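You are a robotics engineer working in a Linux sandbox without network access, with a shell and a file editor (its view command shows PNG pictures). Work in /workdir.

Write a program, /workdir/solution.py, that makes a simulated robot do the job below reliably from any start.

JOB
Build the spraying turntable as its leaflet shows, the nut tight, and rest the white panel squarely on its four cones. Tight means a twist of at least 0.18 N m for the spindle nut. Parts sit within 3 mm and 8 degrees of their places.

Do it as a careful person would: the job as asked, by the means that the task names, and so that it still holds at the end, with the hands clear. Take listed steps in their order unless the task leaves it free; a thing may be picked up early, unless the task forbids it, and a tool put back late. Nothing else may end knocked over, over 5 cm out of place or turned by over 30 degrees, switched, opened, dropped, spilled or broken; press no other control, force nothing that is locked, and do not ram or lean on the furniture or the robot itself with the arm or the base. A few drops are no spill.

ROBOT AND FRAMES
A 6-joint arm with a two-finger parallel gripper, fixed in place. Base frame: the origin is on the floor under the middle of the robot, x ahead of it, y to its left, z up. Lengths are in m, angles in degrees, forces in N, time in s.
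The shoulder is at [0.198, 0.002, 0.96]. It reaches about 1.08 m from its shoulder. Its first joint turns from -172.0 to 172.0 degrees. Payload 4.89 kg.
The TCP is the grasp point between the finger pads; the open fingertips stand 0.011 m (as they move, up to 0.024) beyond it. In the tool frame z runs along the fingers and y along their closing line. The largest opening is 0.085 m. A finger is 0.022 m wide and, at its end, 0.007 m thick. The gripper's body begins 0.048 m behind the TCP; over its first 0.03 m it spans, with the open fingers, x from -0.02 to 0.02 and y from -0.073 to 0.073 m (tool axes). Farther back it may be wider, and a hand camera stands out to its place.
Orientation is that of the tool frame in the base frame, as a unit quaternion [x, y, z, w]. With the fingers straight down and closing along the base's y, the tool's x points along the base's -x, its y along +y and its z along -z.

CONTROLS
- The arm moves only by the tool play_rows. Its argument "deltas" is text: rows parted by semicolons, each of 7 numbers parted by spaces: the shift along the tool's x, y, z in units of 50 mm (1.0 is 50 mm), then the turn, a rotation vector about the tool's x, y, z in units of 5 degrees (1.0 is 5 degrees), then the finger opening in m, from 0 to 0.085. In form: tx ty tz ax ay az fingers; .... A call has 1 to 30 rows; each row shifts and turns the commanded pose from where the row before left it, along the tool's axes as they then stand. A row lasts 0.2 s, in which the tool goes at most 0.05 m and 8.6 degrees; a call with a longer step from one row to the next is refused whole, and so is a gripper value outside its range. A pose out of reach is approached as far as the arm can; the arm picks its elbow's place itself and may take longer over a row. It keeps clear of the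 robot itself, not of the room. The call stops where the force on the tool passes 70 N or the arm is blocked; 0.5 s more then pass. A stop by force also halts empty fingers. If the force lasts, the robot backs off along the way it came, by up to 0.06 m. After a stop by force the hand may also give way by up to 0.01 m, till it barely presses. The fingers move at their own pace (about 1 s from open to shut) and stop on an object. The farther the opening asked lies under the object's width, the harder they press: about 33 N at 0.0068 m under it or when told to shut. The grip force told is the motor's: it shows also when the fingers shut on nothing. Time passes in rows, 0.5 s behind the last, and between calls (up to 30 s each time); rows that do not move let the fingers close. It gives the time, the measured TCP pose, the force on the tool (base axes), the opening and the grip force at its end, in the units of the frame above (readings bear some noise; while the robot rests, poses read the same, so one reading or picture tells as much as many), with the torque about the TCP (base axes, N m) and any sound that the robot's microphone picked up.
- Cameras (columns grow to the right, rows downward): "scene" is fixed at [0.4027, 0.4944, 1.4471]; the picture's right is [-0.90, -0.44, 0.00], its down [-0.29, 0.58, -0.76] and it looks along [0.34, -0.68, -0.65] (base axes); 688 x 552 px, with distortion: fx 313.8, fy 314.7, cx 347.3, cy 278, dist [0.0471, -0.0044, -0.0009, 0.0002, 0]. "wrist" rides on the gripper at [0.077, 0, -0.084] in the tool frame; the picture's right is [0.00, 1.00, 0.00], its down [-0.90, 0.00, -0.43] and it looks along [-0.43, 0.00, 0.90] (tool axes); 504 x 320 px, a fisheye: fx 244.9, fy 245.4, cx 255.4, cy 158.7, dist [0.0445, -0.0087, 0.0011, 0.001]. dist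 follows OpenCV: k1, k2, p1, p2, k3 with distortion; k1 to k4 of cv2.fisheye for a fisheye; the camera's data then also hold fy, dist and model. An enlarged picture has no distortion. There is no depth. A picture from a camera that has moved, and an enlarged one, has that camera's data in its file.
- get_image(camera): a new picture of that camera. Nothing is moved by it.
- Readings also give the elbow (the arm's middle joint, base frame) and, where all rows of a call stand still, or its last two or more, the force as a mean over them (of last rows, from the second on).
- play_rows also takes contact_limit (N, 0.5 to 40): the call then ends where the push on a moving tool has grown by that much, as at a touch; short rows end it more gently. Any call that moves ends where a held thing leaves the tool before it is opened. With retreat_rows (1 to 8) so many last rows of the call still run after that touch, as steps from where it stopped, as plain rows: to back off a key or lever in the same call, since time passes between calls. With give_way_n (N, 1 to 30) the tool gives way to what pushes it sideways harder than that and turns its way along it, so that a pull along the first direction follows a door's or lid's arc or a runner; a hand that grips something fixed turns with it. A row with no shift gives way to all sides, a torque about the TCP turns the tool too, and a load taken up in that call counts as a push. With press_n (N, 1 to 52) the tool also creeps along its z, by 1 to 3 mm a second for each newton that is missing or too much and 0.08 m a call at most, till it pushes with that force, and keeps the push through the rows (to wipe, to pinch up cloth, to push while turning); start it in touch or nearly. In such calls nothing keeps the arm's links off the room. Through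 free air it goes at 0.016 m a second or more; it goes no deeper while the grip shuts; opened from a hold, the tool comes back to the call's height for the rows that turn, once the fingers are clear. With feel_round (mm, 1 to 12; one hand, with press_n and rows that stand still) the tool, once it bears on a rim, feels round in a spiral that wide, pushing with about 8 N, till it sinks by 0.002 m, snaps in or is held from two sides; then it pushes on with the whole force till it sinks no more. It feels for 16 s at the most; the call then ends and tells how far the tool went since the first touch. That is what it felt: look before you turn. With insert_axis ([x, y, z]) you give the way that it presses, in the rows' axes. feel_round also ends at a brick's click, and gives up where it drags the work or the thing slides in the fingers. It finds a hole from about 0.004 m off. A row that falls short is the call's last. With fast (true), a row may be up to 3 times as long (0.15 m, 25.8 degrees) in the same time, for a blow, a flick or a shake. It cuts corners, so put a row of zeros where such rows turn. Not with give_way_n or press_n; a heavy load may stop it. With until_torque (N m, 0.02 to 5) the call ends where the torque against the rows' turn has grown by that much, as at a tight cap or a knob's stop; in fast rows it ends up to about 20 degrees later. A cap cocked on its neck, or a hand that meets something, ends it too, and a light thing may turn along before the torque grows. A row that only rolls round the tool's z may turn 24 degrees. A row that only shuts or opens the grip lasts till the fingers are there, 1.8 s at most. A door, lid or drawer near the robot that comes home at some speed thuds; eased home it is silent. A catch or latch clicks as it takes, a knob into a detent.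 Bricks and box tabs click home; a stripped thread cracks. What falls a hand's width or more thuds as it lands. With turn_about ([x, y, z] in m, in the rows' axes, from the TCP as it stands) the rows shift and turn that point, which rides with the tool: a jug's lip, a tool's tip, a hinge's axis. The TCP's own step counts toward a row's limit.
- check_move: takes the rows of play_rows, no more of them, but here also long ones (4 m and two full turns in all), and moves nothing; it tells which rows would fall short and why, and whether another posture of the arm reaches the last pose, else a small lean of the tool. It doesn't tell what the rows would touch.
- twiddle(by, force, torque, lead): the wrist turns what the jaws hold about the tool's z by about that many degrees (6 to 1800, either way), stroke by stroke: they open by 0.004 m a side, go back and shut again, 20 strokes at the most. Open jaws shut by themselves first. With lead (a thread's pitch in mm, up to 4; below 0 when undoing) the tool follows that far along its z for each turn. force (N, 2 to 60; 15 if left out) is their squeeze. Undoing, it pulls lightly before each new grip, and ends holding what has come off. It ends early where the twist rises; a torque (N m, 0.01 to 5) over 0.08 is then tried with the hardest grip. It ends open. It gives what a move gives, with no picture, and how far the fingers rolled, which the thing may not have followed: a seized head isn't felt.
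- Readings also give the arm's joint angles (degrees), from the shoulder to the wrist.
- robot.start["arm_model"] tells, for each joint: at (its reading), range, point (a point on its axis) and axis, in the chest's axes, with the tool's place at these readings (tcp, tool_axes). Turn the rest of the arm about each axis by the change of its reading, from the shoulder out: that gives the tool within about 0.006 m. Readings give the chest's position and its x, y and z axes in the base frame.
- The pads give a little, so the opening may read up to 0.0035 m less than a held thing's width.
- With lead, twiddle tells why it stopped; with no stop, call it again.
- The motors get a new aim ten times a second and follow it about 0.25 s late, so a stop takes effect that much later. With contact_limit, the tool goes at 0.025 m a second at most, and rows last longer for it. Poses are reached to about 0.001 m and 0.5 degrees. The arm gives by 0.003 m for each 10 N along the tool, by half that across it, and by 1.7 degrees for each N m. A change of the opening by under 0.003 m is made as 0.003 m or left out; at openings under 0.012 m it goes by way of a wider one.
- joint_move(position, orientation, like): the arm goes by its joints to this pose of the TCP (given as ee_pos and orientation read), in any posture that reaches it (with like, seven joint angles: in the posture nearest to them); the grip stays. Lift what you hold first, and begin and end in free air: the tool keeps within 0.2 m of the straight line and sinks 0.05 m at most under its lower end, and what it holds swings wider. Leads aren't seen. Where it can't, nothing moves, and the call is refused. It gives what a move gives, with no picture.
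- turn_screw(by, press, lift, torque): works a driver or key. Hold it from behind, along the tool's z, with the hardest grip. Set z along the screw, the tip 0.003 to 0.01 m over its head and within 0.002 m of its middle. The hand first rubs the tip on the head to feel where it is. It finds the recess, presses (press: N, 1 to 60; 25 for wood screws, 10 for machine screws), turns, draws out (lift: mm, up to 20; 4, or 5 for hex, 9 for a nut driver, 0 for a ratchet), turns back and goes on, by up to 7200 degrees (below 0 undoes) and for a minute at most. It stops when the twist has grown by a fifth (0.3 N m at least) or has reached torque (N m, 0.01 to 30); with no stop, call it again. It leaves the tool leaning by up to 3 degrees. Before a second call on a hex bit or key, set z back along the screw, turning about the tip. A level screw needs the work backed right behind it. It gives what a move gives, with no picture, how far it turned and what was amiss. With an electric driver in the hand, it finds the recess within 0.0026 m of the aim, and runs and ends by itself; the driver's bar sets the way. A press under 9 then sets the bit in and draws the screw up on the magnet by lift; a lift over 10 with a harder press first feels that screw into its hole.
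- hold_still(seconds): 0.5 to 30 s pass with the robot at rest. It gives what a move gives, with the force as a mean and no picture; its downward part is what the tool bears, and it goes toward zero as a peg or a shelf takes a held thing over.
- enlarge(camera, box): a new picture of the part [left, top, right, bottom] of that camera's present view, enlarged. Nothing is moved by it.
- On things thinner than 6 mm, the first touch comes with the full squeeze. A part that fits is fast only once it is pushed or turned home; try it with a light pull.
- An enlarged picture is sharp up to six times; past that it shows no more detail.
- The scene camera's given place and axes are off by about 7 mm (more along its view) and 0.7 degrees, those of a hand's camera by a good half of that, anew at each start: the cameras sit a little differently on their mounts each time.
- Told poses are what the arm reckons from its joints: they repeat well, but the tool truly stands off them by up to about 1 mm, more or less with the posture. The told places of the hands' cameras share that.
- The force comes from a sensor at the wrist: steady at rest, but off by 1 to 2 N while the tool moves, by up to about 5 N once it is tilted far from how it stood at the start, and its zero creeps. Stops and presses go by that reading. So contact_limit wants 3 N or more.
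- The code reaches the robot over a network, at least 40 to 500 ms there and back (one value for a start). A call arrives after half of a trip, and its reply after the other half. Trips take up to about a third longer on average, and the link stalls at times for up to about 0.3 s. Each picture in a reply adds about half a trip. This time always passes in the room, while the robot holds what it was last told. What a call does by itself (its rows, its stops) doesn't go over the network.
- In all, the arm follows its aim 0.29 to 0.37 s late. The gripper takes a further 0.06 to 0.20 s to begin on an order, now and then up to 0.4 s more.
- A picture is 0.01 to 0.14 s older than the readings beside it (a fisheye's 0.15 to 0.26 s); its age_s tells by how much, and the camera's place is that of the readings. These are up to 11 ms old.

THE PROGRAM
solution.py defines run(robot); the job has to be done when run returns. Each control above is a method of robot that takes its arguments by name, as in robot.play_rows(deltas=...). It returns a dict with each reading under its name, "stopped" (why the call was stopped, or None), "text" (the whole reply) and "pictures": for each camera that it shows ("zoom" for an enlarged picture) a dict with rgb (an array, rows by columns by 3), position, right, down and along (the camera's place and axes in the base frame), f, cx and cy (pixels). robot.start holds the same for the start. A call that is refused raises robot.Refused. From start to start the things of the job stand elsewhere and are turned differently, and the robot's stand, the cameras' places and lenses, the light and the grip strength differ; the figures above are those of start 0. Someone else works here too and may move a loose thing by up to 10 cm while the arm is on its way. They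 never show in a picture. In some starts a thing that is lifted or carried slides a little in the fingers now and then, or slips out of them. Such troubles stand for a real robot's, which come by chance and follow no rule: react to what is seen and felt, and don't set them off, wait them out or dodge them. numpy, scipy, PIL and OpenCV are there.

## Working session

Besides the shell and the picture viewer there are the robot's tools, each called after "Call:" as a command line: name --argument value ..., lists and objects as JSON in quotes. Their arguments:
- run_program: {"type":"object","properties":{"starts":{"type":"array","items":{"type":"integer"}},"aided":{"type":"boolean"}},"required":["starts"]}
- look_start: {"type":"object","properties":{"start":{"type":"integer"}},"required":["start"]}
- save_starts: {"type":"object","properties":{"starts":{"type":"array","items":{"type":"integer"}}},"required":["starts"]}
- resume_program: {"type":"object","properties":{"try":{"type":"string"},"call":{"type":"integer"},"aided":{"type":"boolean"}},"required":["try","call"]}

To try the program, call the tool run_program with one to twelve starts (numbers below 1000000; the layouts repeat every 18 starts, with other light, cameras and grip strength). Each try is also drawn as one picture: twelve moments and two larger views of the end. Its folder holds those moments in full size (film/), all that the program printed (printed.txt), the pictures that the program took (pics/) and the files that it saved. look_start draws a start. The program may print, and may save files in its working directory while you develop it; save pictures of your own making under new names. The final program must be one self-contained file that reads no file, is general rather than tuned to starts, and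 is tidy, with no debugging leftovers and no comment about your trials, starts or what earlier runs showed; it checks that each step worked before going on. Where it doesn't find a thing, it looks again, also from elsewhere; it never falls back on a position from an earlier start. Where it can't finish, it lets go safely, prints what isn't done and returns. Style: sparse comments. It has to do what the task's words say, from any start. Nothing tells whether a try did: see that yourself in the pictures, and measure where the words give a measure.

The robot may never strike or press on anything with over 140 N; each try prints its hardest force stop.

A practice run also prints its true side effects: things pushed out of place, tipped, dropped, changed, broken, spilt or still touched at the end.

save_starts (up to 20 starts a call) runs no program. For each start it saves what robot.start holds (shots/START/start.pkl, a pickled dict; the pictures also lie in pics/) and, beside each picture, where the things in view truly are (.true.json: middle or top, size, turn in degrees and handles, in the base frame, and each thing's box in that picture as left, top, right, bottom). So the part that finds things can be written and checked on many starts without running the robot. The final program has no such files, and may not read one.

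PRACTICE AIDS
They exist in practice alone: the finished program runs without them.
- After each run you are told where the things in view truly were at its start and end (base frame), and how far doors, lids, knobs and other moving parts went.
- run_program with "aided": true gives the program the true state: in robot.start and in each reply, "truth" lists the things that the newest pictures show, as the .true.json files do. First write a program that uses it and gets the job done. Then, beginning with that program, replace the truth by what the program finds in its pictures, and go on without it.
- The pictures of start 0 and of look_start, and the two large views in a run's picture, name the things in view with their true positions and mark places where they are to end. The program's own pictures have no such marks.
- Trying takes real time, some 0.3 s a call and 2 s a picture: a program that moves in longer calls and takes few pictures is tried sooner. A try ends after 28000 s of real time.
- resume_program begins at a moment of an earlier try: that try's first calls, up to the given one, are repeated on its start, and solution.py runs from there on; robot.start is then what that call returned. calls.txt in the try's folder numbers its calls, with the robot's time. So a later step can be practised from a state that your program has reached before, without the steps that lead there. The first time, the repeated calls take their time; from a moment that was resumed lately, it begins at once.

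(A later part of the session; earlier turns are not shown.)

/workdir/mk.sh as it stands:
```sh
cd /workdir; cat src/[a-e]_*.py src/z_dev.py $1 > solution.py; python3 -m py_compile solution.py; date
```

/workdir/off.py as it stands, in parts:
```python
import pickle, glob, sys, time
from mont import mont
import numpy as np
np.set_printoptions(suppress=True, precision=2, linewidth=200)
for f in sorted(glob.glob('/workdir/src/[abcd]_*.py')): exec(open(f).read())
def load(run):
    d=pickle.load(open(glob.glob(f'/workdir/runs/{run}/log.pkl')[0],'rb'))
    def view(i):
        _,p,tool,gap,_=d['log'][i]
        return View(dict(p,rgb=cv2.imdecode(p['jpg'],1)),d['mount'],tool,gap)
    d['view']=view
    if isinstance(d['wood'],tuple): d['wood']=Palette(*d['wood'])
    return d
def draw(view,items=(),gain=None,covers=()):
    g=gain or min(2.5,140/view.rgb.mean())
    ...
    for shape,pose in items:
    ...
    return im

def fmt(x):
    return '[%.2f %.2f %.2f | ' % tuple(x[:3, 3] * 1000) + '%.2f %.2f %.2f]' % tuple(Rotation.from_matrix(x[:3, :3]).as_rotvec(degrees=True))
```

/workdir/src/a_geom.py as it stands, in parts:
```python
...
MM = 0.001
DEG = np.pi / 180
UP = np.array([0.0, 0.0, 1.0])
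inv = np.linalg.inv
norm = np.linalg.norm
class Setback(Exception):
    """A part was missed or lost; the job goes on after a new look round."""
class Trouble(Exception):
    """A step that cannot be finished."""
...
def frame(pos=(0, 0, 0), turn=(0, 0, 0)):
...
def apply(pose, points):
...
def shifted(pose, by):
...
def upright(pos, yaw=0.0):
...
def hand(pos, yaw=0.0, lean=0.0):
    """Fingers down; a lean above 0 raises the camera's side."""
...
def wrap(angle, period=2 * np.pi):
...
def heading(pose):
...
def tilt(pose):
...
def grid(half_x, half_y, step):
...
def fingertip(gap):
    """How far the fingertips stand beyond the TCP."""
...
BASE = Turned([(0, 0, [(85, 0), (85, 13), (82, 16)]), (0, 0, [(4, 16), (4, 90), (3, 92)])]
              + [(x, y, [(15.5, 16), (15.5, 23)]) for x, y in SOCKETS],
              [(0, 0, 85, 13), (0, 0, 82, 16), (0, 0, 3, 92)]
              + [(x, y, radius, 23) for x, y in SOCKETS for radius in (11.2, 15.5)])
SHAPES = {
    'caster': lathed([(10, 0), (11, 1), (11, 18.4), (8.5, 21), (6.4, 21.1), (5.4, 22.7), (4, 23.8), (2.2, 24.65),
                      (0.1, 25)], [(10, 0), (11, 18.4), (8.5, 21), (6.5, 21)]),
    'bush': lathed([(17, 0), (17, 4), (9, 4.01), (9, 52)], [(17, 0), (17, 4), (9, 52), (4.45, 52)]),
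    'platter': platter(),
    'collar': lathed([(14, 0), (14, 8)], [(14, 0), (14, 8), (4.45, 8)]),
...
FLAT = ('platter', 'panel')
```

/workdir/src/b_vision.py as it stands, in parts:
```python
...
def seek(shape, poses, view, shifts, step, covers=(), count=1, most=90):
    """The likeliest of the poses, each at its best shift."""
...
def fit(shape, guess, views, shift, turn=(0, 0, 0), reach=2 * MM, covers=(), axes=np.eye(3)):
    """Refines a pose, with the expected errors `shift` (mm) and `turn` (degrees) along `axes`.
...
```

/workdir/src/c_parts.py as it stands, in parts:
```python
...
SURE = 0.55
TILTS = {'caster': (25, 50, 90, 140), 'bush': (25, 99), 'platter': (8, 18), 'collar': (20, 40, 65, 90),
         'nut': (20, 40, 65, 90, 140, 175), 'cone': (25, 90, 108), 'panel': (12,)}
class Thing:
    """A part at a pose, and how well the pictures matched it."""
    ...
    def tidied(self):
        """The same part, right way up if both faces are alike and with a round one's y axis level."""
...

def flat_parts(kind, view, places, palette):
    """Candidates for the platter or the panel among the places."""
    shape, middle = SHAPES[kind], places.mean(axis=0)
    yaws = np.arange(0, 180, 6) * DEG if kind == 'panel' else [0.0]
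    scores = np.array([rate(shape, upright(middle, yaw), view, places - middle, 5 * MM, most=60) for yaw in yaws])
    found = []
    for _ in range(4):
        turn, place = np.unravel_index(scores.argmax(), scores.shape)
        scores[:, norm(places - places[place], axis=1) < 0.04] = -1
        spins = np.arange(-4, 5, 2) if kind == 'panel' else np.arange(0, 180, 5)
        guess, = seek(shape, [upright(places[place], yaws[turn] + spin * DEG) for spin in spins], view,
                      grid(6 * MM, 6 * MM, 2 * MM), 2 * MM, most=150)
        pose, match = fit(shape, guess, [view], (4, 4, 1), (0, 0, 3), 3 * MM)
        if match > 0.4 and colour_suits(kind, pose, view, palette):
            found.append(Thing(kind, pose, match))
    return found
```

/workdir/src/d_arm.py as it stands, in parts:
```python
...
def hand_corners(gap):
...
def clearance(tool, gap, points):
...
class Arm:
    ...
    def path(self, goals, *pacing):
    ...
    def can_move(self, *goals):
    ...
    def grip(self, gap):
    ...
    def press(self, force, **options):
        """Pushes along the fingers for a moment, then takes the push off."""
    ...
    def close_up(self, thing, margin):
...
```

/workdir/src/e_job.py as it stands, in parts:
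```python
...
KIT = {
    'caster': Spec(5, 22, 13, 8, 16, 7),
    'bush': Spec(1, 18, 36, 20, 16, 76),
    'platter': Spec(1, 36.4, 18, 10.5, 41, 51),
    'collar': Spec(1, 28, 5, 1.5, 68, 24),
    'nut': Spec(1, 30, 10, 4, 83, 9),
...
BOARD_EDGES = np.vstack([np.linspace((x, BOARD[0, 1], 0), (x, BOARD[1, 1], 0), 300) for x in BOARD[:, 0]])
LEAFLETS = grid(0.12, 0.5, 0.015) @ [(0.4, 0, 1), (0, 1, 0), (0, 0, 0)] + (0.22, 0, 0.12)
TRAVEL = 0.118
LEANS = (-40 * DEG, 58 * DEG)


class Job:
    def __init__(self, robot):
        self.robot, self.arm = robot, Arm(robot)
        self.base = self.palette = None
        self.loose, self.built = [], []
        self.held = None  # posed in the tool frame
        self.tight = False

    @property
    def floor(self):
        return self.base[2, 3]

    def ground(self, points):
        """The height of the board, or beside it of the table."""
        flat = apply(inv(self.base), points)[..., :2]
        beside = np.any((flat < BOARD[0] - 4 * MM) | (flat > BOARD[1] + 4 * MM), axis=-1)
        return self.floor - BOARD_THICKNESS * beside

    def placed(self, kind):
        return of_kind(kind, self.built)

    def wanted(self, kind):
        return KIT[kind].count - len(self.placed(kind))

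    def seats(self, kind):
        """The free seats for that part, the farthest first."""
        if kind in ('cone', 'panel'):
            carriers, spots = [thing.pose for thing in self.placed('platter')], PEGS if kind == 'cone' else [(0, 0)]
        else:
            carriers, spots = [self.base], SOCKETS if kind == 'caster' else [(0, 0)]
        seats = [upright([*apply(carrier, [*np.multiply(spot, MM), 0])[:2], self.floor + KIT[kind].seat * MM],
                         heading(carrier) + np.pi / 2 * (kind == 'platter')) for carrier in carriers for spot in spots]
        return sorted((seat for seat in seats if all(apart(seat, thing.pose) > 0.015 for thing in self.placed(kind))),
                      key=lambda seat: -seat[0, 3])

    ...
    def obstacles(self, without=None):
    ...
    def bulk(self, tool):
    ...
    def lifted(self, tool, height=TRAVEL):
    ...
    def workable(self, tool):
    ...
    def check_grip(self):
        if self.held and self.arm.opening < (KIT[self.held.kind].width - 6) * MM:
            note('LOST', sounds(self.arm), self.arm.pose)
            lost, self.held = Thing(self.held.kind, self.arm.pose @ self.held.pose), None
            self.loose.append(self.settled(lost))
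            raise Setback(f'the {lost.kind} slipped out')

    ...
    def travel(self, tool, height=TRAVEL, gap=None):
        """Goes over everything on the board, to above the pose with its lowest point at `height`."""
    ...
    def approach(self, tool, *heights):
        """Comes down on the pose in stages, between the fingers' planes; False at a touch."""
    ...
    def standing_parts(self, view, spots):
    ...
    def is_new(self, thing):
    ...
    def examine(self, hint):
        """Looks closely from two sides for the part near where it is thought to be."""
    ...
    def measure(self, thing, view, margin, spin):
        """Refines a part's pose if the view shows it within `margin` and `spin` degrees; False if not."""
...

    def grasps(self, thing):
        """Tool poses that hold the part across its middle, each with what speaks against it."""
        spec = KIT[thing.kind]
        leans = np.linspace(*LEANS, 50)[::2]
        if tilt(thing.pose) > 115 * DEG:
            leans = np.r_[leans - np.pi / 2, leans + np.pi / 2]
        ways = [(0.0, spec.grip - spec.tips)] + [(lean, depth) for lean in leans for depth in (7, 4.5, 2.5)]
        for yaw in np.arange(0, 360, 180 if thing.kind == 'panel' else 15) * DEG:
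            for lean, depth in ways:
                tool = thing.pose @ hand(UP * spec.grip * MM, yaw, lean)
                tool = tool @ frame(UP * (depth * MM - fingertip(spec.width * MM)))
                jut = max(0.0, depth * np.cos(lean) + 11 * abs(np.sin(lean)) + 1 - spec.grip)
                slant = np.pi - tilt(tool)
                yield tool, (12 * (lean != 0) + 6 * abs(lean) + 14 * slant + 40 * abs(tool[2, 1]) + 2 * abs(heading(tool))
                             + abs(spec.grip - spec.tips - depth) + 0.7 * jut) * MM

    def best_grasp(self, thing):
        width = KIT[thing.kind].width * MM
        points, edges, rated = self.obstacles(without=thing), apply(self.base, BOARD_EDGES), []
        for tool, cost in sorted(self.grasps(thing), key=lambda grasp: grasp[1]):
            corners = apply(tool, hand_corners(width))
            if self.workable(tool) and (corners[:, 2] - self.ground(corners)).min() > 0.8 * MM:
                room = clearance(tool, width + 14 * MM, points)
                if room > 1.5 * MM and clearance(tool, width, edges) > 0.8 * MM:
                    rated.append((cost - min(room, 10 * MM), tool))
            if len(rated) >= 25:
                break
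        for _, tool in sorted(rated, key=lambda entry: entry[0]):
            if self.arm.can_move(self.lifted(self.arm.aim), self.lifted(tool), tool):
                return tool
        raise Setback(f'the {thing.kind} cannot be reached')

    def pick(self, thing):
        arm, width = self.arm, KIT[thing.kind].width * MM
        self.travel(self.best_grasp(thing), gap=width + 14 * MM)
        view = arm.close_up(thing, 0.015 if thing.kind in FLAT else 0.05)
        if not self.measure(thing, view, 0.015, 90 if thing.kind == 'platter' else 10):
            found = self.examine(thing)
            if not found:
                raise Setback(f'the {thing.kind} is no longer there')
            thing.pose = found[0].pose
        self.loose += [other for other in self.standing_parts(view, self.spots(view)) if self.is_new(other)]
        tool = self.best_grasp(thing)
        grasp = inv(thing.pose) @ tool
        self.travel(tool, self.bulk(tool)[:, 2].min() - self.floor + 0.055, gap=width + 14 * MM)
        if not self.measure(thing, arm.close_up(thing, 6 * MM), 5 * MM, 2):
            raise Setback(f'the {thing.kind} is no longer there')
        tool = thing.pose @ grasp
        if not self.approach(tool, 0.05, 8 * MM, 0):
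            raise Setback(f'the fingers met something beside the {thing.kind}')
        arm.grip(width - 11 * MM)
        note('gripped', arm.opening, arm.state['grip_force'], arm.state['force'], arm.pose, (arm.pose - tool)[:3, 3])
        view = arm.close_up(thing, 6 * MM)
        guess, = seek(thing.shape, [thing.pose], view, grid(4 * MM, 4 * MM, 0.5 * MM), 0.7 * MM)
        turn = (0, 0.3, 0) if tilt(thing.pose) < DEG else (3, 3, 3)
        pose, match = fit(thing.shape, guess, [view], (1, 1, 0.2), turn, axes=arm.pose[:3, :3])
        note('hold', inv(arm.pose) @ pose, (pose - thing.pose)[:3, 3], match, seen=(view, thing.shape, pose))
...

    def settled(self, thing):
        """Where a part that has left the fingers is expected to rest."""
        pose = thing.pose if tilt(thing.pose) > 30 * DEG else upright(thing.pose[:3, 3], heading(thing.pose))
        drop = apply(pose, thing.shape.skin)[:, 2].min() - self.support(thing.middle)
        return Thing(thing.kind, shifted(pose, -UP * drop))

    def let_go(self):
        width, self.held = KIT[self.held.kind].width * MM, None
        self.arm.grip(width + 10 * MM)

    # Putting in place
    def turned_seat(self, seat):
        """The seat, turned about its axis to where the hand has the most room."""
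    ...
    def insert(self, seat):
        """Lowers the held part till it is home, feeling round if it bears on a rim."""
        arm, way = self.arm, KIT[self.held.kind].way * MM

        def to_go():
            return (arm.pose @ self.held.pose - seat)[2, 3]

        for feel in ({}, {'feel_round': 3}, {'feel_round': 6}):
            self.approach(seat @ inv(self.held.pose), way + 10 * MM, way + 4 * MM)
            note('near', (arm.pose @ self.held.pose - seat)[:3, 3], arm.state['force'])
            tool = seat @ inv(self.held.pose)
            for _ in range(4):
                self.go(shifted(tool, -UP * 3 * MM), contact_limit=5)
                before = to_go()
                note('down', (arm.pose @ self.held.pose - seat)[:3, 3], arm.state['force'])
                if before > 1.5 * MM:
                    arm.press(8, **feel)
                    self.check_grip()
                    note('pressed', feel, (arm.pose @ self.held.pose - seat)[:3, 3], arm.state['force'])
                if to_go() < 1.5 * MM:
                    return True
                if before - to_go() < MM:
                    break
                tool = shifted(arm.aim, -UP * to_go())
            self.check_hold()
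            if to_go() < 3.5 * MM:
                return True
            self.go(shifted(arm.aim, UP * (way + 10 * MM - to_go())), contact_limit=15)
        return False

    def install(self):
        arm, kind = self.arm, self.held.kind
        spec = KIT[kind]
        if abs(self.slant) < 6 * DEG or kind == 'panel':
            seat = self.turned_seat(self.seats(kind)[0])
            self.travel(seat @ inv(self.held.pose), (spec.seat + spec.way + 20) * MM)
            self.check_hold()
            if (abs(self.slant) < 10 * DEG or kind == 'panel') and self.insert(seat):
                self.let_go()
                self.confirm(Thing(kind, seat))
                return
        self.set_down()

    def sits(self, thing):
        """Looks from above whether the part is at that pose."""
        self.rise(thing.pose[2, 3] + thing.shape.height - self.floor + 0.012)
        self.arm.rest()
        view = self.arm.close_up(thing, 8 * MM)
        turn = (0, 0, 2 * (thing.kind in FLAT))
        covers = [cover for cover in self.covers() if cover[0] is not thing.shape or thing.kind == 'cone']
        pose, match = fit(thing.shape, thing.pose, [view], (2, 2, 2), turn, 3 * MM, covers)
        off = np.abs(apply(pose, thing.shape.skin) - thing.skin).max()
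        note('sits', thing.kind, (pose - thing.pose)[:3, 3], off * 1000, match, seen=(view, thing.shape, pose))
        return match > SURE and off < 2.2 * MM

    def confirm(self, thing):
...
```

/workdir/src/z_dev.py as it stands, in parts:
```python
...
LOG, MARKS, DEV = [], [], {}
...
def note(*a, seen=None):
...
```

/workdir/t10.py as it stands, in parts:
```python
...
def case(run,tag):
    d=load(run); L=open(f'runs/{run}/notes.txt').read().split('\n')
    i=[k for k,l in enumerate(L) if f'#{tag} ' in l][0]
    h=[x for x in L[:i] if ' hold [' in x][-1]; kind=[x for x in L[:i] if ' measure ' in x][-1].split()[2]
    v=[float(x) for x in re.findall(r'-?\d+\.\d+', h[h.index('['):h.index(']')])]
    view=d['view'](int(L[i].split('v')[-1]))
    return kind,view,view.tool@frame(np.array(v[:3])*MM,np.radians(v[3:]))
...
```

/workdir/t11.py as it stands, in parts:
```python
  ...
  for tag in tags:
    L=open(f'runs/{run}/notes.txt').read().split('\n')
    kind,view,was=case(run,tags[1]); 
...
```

View /workdir/o.png

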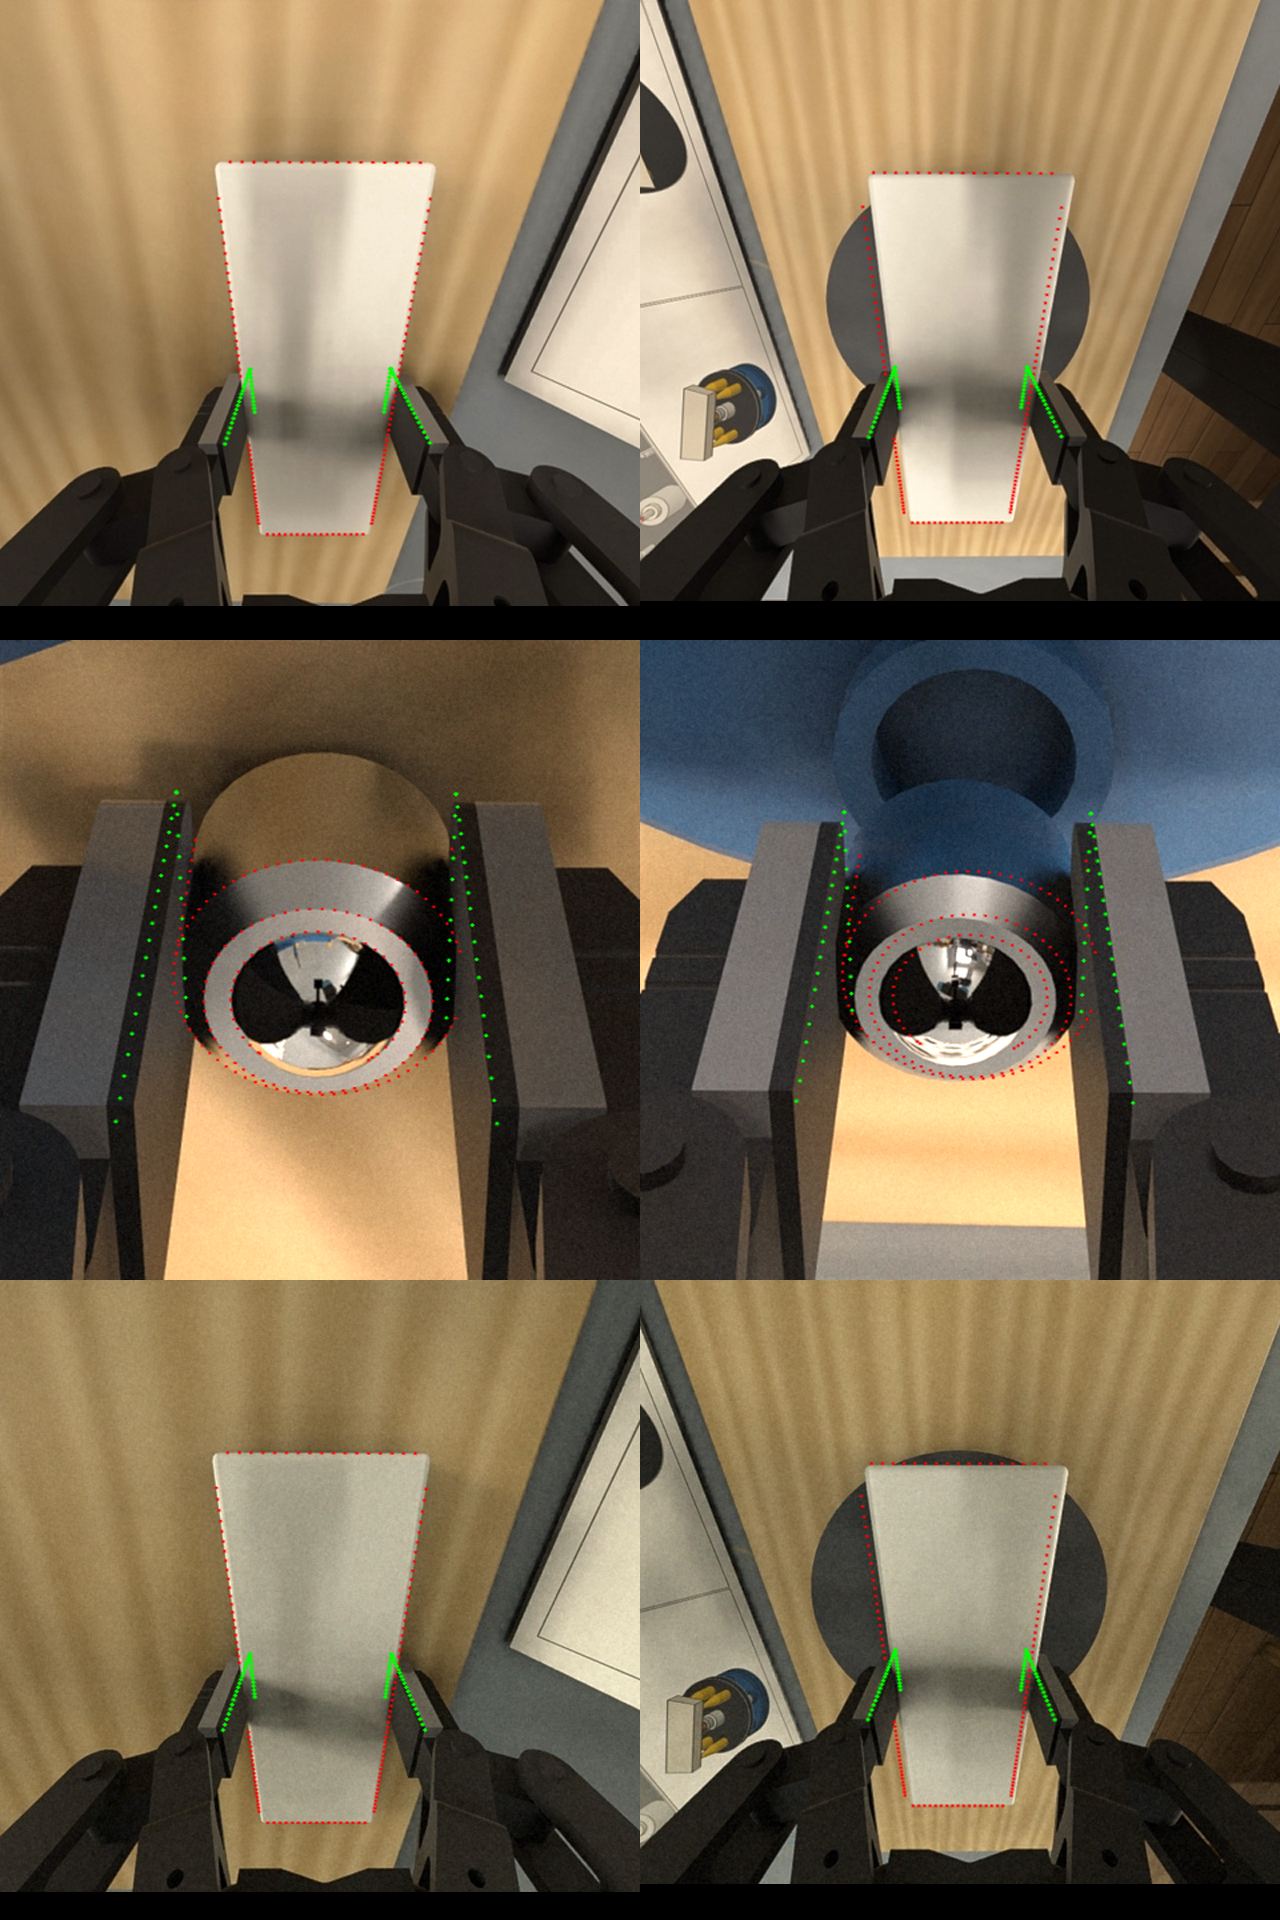

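```bash
cd /workdir; python3 - <<'E'
def sub(path, old, new):
    s = open(path).read()
    assert s.count(old) == 1, (path, old)
    open(path, 'w').write(s.replace(old, new))
def between(path, a, b, new):
    s = open(path).read()
    i, j = s.index(a), s.index(b)
    assert i < j
    open(path, 'w').write(s[:i] + new + s[j:])
A, B, C, D, J = ('src/' + n for n in ('a_geom.py', 'b_vision.py', 'c_parts.py', 'd_arm.py', 'e_job.py'))
sub(C, "pose, match = fit(shape, guess, [view], (4, 4, 1), (0, 0, 3), 3 * MM)", "pose, match = fit(shape, guess, [view], (4, 4, 0), (0, 0, 3), 3 * MM)")
sub(C, "'caster': (25, 50, 90, 140)", "'caster': (25, 50, 70, 90, 115, 140, 175)")
sub(C, "def flat_parts(kind", '''def part_in_hand(held, view):
    """The held part as the view shows it: first allowing for the fingers' play, then a slide, then a swivel."""
    shape, was, axes = held.shape, view.tool @ held.pose, view.tool[:3, :3]
    pad = frame(apply(view.tool, UP * 0.015))
    swivelled = [pad @ frame(turn=axes[:, 1] * angle * DEG) @ inv(pad) @ was for angle in range(-40, 41, 5)]
    best = Thing(held.kind, held.pose, 0.0)
    for poses, sideways, down in (([was], 0, [0]), ([was], 2, range(-3, 17)), (swivelled, 8, range(-8, 15))):
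        shifts = np.vstack([grid(sideways * MM, 3 * MM, MM) + UP * depth * MM for depth in down]) @ axes.T
        guesses = seek(shape, poses, view, shifts, MM, count=4, most=120)
        pose, match = max((fit(shape, guess, [view], (1, 1.5, 1.5), (0.5, 1 + sideways / 2, 1.5), axes=axes)
                           for guess in guesses), key=lambda entry: entry[1])
        if match > best.match + 0.05:
            best = Thing(held.kind, inv(view.tool) @ pose, match)
        if best.match > held.match - 0.08:
            break
    return best


def flat_parts(kind''')
sub(J, '''LEANS = (-40 * DEG, 58 * DEG)

''', '''LEANS = (-40 * DEG, 58 * DEG)
Grasp = namedtuple('Grasp', 'tool width gap')


@functools.cache
def holds_on(kind):
    """Tool poses in the part's frame, the widths they take, and what speaks against each (mm)."""
    spec, height, found = KIT[kind], SHAPES[kind].height, []
    usual = spec.grip - spec.tips
    leans = [*range(-40, 57, 4)] + ([] if kind in FLAT else [*range(70, 320, 10)])
    alongs, asides = (range(-60, 61, 20), [0]) if kind == 'panel' else ([0], (0, -6, 6))
    for lean, depth, along, aside in itertools.product(leans, {usual, 7, 4.5, 2.5}, alongs, asides):
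        if lean and depth > 7:
            continue
        pads = frame((aside * MM, 0, depth * MM - fingertip(spec.width * MM)))
        jut = max(0.0, depth * np.cos(lean * DEG) + 11 * abs(np.sin(lean * DEG)) + 1 - spec.grip)
        bother = 12 * (lean != 0) + 6 * abs(wrap(lean * DEG)) + 25 * (lean > 60)
        found.append((hand((along * MM, 0, spec.grip * MM), 0, lean * DEG) @ pads, spec.width * MM,
                      bother + abs(usual - depth) + 0.7 * jut + 0.3 * abs(along) + 1.5 * abs(aside)))
    if kind not in FLAT:
        for side, aside in itertools.product((-1, 1), (0, -5, 5)):
            pads = frame((aside * MM, 0, 5 * MM - fingertip(height)))
            found.append((frame(UP * height / 2, (side * np.pi / 2, 0, 0)) @ pads, height, 60 + abs(aside)))
    spins = [upright((0, 0, 0), yaw * DEG) for yaw in range(0, 360, 180 if kind == 'panel' else 15)]
    return [(spin @ tool, width, cost) for spin in spins for tool, width, cost in found]


def ranked_holds(thing):
    ranked = []
    for tool, width, cost in holds_on(thing.kind):
        tool = thing.pose @ tool
        if tool[2, 2] < -0.45 and abs(tool[2, 1]) < 0.6:
            cost += 14 * (np.pi - tilt(tool)) + 40 * abs(tool[2, 1]) + 2 * abs(heading(tool))
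            ranked.append((tool, width, cost * MM))
    return sorted(ranked, key=lambda entry: entry[2])

''')
between(J, "    def grasps(self, thing):", "    def settled(self, thing):", '''    def best_grasp(self, thing):
        points, edges, skin, rated = self.obstacles(thing), apply(self.base, BOARD_EDGES), thing.skin, []
        for tool, width, cost in ranked_holds(thing):
            corners = apply(tool, hand_corners(width))
            if ((corners[:, 2] - self.ground(corners)).min() < 0.8 * MM or not self.workable(tool)
                    or min(clearance(tool, width, edges), clearance(tool, width + 3 * MM, skin)) < 0.8 * MM):
                continue
            for play in (14 * MM, 6 * MM):
                room = clearance(tool, width + play, points)
                if room > 1.5 * MM:
                    rated.append((cost - min(room, 10 * MM) - play, Grasp(tool, width, width + play)))
                    break
            if len(rated) >= 40:
                break
        for _, grasp in sorted(rated, key=lambda entry: entry[0]):
            if self.arm.can_move(self.lifted(self.arm.aim), self.lifted(grasp.tool), grasp.tool):
                return grasp
        raise Setback(f'the {thing.kind} cannot be reached')

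    def locate(self, thing):
        """Measures the part from above, and notes any neighbour that has come near."""
        grasp = self.best_grasp(thing)
        self.travel(grasp.tool, gap=grasp.gap)
        view = self.arm.close_up(thing, 0.015 if thing.kind in FLAT else 0.05)
        if not self.measure(thing, view, 0.015, 90 if thing.kind == 'platter' else 10):
            found = self.examine(thing)
            if not found:
                raise Setback(f'the {thing.kind} is no longer there')
            thing.pose = found[0].pose
        self.loose += [other for other in self.standing_parts(view, self.spots(view)) if self.is_new(other)]

    def pick(self, thing):
        arm = self.arm
        self.locate(thing)
        tool, width, gap = self.best_grasp(thing)
        hold = inv(thing.pose) @ tool
        self.travel(tool, self.bulk(tool)[:, 2].min() - self.floor + 0.055, gap)
        if not self.measure(thing, arm.close_up(thing, 6 * MM), 5 * MM, 2):
            raise Setback(f'the {thing.kind} is no longer there')
        tool = thing.pose @ hold
        if not self.approach(tool, 0.05, 8 * MM, 0):
            raise Setback(f'the fingers met something beside the {thing.kind}')
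        arm.grip(width - SQUEEZE)
        note('gripped', arm.opening, arm.state['grip_force'], arm.state['force'], arm.pose, (arm.pose - tool)[:3, 3], width, gap, hold)
        view = arm.close_up(thing, 6 * MM)
        guess, = seek(thing.shape, [thing.pose], view, grid(4 * MM, 4 * MM, 0.5 * MM), 0.7 * MM)
        turn = (0, 0.3, thing.kind in FLAT) if tilt(thing.pose) < DEG else (3, 3, 3)
        pose, match = fit(thing.shape, guess, [view], (1, 1, 0.2), turn, axes=arm.pose[:3, :3])
        note('hold', inv(arm.pose) @ pose, (pose - thing.pose)[:3, 3], match, seen=(view, thing.shape, pose))
        if abs(arm.opening - width + MM) > 3.5 * MM or (match < 0.4 and tilt(thing.pose) < DEG):
            arm.grip(gap)
            raise Setback(f'the {thing.kind} was missed')
        self.loose.remove(thing)
        self.held = Thing(thing.kind, inv(arm.pose) @ pose, match)

    def check_hold(self):
        """Looks whether the part has slid or turned in the fingers; False if the view does not tell."""
        held = self.held
        self.check_grip()
        view = self.arm.close_up(Thing(held.kind, self.arm.pose @ held.pose), 0.012)
        seen = part_in_hand(held, view)
        note('SLID' if norm((seen.pose - held.pose)[[0, 2], 3]) > 1.5 * MM or seen.match < held.match - 0.12 else 'held ', inv(held.pose) @ seen.pose, held.match, seen.match, self.arm.opening, seen=(view, held.shape, view.tool @ seen.pose))
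        if seen.match < min(held.match - 0.1, SURE):
            return False
        held.pose = seen.pose
        return True

    def resting_lean(self):
        """The lean of the hand that stands the held part upright or, if that is too far, lays it level."""
        x, y, z = self.held.pose[:3, 2]
        lean = 0.0 if abs(y) > 0.7 else np.arctan2(x, -z)
        if abs(lean - np.clip(lean, *LEANS)) > 20 * DEG:
            lean -= np.sign(lean) * np.pi / 2
        return np.clip(lean, *LEANS)

    def set_down(self):
        """Puts the held part on a free piece of the board."""
        arm, held, lean = self.arm, self.held, self.resting_lean()
        points, radius = self.obstacles(), max(held.shape.radius, held.shape.height / 2)
        spots = apply(self.base, grid(0.13 - radius, 0.39 - radius, 0.025) - (0.02, 0, 0))
        rooms = np.array([norm((points - spot)[:, :2], axis=1).min() - radius for spot in spots])
        costs = 0.03 * norm(spots - arm.aim[:3, 3], axis=1) - np.minimum(rooms, 0.06)
        rated = []
        for index in [index for index in np.argsort(costs) if rooms[index] > 0.01][:30]:
            for yaw in np.arange(-90, 91, 30) * DEG:
                tool = hand((0, 0, 0), yaw, lean)
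                tool = self.lifted(shifted(tool, spots[index] - apply(tool, held.middle)), 0)
                if self.workable(tool) and self.workable(hand(spots[index] + UP * 0.03)):
                    room = clearance(tool, arm.opening + 14 * MM, points)
                    endways = abs((tool @ held.pose)[0, 2])
                    if room > 4 * MM:
                        rated.append((costs[index] - min(room, 0.02) + 0.002 * abs(yaw) + 0.02 * endways, tool))
        for _, tool in sorted(rated, key=lambda entry: entry[0]):
            if arm.can_move(self.lifted(arm.aim), self.lifted(tool), tool):
                self.travel(tool, 0.025)
                self.approach(tool, -6 * MM)
                note('set down', lean / DEG, arm.pose @ held.pose)
                self.loose.append(self.settled(Thing(held.kind, arm.pose @ held.pose).tidied()))
                self.let_go()
                return
        raise Trouble(f'there is no room to set the {held.kind} down')

''')
sub(J, '''        width, self.held = KIT[self.held.kind].width * MM, None
        self.arm.grip(width + 10 * MM)
''', '''        self.held = None
        self.arm.grip(self.arm.gap + SQUEEZE + 10 * MM)
''')
sub(J, "self.arm.opening < (KIT[self.held.kind].width - 6) * MM:", "self.arm.opening < self.arm.gap + SQUEEZE - 6 * MM:")
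sub(J, "TRAVEL = 0.118\n", "TRAVEL = 0.118\nSQUEEZE = 11 * MM\n")
between(J, "    def install(self):", "    def sits(self, thing):", '''    def install(self):
        """Puts the held part on its seat, or down for a better grip."""
        kind, spec = self.held.kind, KIT[self.held.kind]

        def fit_to_place(limit):
            return kind == 'panel' or tilt(self.held.pose) > np.pi - limit

        if fit_to_place(6 * DEG):
            seat = self.turned_seat(self.seats(kind)[0])
            self.travel(seat @ inv(self.held.pose), (spec.seat + spec.way + 25) * MM)
            if self.check_hold() and fit_to_place(10 * DEG) and self.insert(seat):
                self.let_go()
                self.confirm(Thing(kind, seat))
                return
        self.set_down()

''')
sub(J, '''                if before > 1.5 * MM:
                    arm.press(8, **feel)
''', '''                if self.held.kind == 'panel':
                    return True
                if before > 1.5 * MM:
                    arm.press(8, **feel)
''')
E
sh mk.sh; sed -n '/def insert/,/def install/p' src/e_job.py; cat > t12.py <<'E'
from off import *
import re,os,sys
rows=[]
for run in sorted(glob.glob('runs/01[12]*')):
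    run=os.path.basename(run); d=load(run); L=open(f'runs/{run}/notes.txt').read().split('\n'); held=None
    for i,l in enumerate(L):
        if ' measure ' in l: kind=l.split()[2]
        if ' hold [' in l:
            v=[float(x) for x in re.findall(r'-?\d+\.\d+', l[l.index('['):l.index(']')])]
            held=Thing(kind,frame(np.array(v[:3])*MM,np.radians(v[3:])),max(0.7,float(l.split()[-3]))); first=True
        if (' held ' in l or ' SLID ' in l) and 'STOPPED' not in l:
            t=time.time(); view=d['view'](int(l.split('v')[-1])); s=part_in_hand(held,view); t=time.time()-t
            dp=(s.pose-held.pose)[:3,3]*1000; dr=Rotation.from_matrix(s.pose[:3,:3]@held.pose[:3,:3].T).as_rotvec(degrees=True)
            rows.append((kind,*dp,*dr,s.match-held.match,t))
            if max(abs(dp[0]),abs(dp[2]))>1.3 or np.abs(dr).max()>1.5 or s.match<held.match-0.1: print(run,l.split()[-2],kind,dp.round(1),dr.round(1),'%.2f %.2f'%(held.match,s.match),'%.1fs'%t)
for k in SHAPES:
    a=np.array([r[1:] for r in rows if r[0]==k]); print(k,len(a),np.median(a,0),np.median(np.abs(a),0))
E
python3 t12.py
```

```text
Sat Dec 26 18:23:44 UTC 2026
    def insert(self, seat):
        """Lowers the held part till it is home, feeling round if it bears on a rim."""
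        arm, way = self.arm, KIT[self.held.kind].way * MM

        def to_go():
            return (arm.pose @ self.held.pose - seat)[2, 3]

        for feel in ({}, {'feel_round': 3}, {'feel_round': 6}):
            self.approach(seat @ inv(self.held.pose), way + 10 * MM, way + 4 * MM)
            note('near', (arm.pose @ self.held.pose - seat)[:3, 3], arm.state['force'])
            tool = seat @ inv(self.held.pose)
            for _ in range(4):
                self.go(shifted(tool, -UP * 3 * MM), contact_limit=5)
                before = to_go()
                note('down', (arm.pose @ self.held.pose - seat)[:3, 3], arm.state['force'])
                if self.held.kind == 'panel':
                    return True
                if before > 1.5 * MM:
                    arm.press(8, **feel)
                    self.check_grip()
                    note('pressed', feel, (arm.pose @ self.held.pose - seat)[:3, 3], arm.state['force'])
                if to_go() < 1.5 * MM:
                    return True
                if before - to_go() < MM:
                    break
                tool = shifted(arm.aim, -UP * to_go())
            self.check_hold()
            if to_go() < 3.5 * MM:
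                return True
            self.go(shifted(arm.aim, UP * (way + 10 * MM - to_go())), contact_limit=15)
        return False

    def install(self):
011_start16 #24 caster [-0.7 -0.4  2.7] [ 0.  -0.4  0. ] 0.78 0.78 0.1s
011_start16 #41 platter [0.3 0.1 6.5] [-0.3 -0.1 -1.4] 0.82 0.85 0.1s
011_start9 #21 caster [0.8 0.3 1.5] [ 0.1  0.7 -0. ] 0.77 0.80 0.1s
011_start9 #36 platter [ 0.2 -0.1  0.1] [-0.1 -0.2  1.9] 0.85 0.82 0.1s
012_start11 #81 panel [ 2.3 -0.9  0.2] [0.  0.3 0.1] 0.91 0.89 0.1s
012_start13 #36 platter [-0.3  0.2 -0. ] [-0.1 -0.   1.8] 0.82 0.83 0.1s
012_start13 #78 panel [-1.2  2.5 -0.2] [-0.  -3.8 -0.2] 0.92 0.86 0.0s
012_start17 #4 caster [ 0.2 -0.1  1.4] [0.1 0.1 0. ] 0.80 0.75 0.1s
012_start17 #68 cone [ 1.   0.  11.7] [-1.1 -0.5 -0. ] 0.83 0.79 0.1s
012_start17 #80 panel [-1.3  0.7 -0.4] [-0.   0.3  0.1] 0.94 0.94 0.1s
012_start4 #34 platter [ 0.7 -0.2  0.1] [ 0.1 -0.   2.3] 0.79 0.81 0.1s
012_start4 #52 cone [-1.5  0.7 -0.5] [ 0.2 -0.1 -0. ] 0.81 0.87 0.0s
012_start5 #15 caster [-1.4  0.3  0.4] [-0.1  1.9  0. ] 0.75 0.73 0.1s
012_start7 #79 panel [-0.2  2.4 -0.5] [-0.2  2.4 -0.2] 0.92 0.91 0.0s
caster 82 [-0.17 -0.06  0.22  0.02  0.08 -0.    0.    0.05] [0.24 0.26 0.24 0.05 0.13 0.   0.02 0.05]
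bush 16 [-0.04  0.01  0.18 -0.06  0.06  0.    0.07  0.05] [0.05 0.14 0.18 0.09 0.06 0.   0.07 0.05]
platter 18 [ 0.04 -0.1   0.01 -0.05 -0.01 -0.02  0.01  0.06] [0.25 0.26 0.22 0.09 0.08 0.11 0.02 0.06]
collar 17 [-0.21 -0.15  0.15  0.02 -0.07  0.    0.01  0.05] [0.22 0.32 0.17 0.03 0.08 0.   0.01 0.05]
nut 15 [-0.03 -0.16  0.13  0.02 -0.05  0.    0.01  0.05] [0.23 0.22 0.25 0.04 0.12 0.   0.02 0.05]
cone 62 [-0.02  0.04  0.17  0.02  0.28 -0.    0.01  0.05] [0.37 0.38 0.23 0.11 0.29 0.   0.03 0.05]
panel 20 [-0.03  0.56 -0.17 -0.03  0.17 -0.11 -0.04  0.05] [0.29 0.99 0.18 0.05 0.26 0.12 0.04 0.05]
```

```bash
cd /workdir; cat > x_drop.tpl <<'E'


# ---- practice harness: drops parts on purpose
DROP_KINDS, DROP_P, DROP_MAX, LAST = __ARGS__
class Clumsy:
    def __init__(self, robot):
        self._robot, self.left, self.count = robot, None, Counter()
        self.rng = np.random.default_rng(int(robot.start['pictures']['wrist']['rgb'].sum()) % 100003)
    def __getattr__(self, name):
        return getattr(self._robot, name)
    def play_rows(self, deltas, **options):
        if self.left is None or options or not DEV['job'].held:
            self.left = None
            return self._robot.play_rows(deltas=deltas, **options)
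        rows = [row.split() for row in deltas.split(';')]
        if self.left >= len(rows):
            self.left -= len(rows)
            return self._robot.play_rows(deltas=deltas)
        gap = rows[0][6]
        for row in rows[self.left:]:
            row[6] = '%.4f' % min(0.085, float(gap) + 0.018)
        note('DROP', DEV['job'].held.kind, self.left, len(rows))
        self.count[DEV['job'].held.kind] += 1
        self.left = None
        self._robot.play_rows(deltas='; '.join(' '.join(row) for row in rows))
        return dict(self._robot.play_rows(deltas='0 0 0 0 0 0 ' + gap), stopped='the held thing left the tool')
_pick = Job.pick
def _clumsy_pick(self, thing):
    _pick(self, thing)
    r = self.robot
    if thing.kind in DROP_KINDS and r.count[thing.kind] < DROP_MAX and tilt(thing.pose) < DEG and r.rng.random() < DROP_P:
        r.left = int(r.rng.integers(1, 13))
Job.pick = _clumsy_pick
_next = Job.next_step
Job.next_step = lambda self: None if LAST and not self.wanted(LAST) else _next(self)
_run2 = run
def run(robot):
    _run2(Clumsy(robot))
E
sed "s/__ARGS__/('caster',), 0.7, 5, 'caster'/" x_drop.tpl > x_drop.py; sh mk.sh x_drop.py
cat > nt.sh <<'E'
# usage: nt.sh run_dir  -> only the unusual lines of the notes
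awk '/^ *[0-9.]+ /{keep=($2!="survey" && $2!="hints")} keep' /workdir/runs/$1/notes.txt | grep -v " check \|^ *[0-9][0-9.]* \(measure\|gripped\|hold \|near\|down\|sits\|held  \|platter\|examine #\|BASE\|STOPPED\|twiddle.*None\)" | sed 's/\["stopped in row.*"\]//' | cut -c1-${2:-150}
E
```

```text
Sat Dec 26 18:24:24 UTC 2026
```

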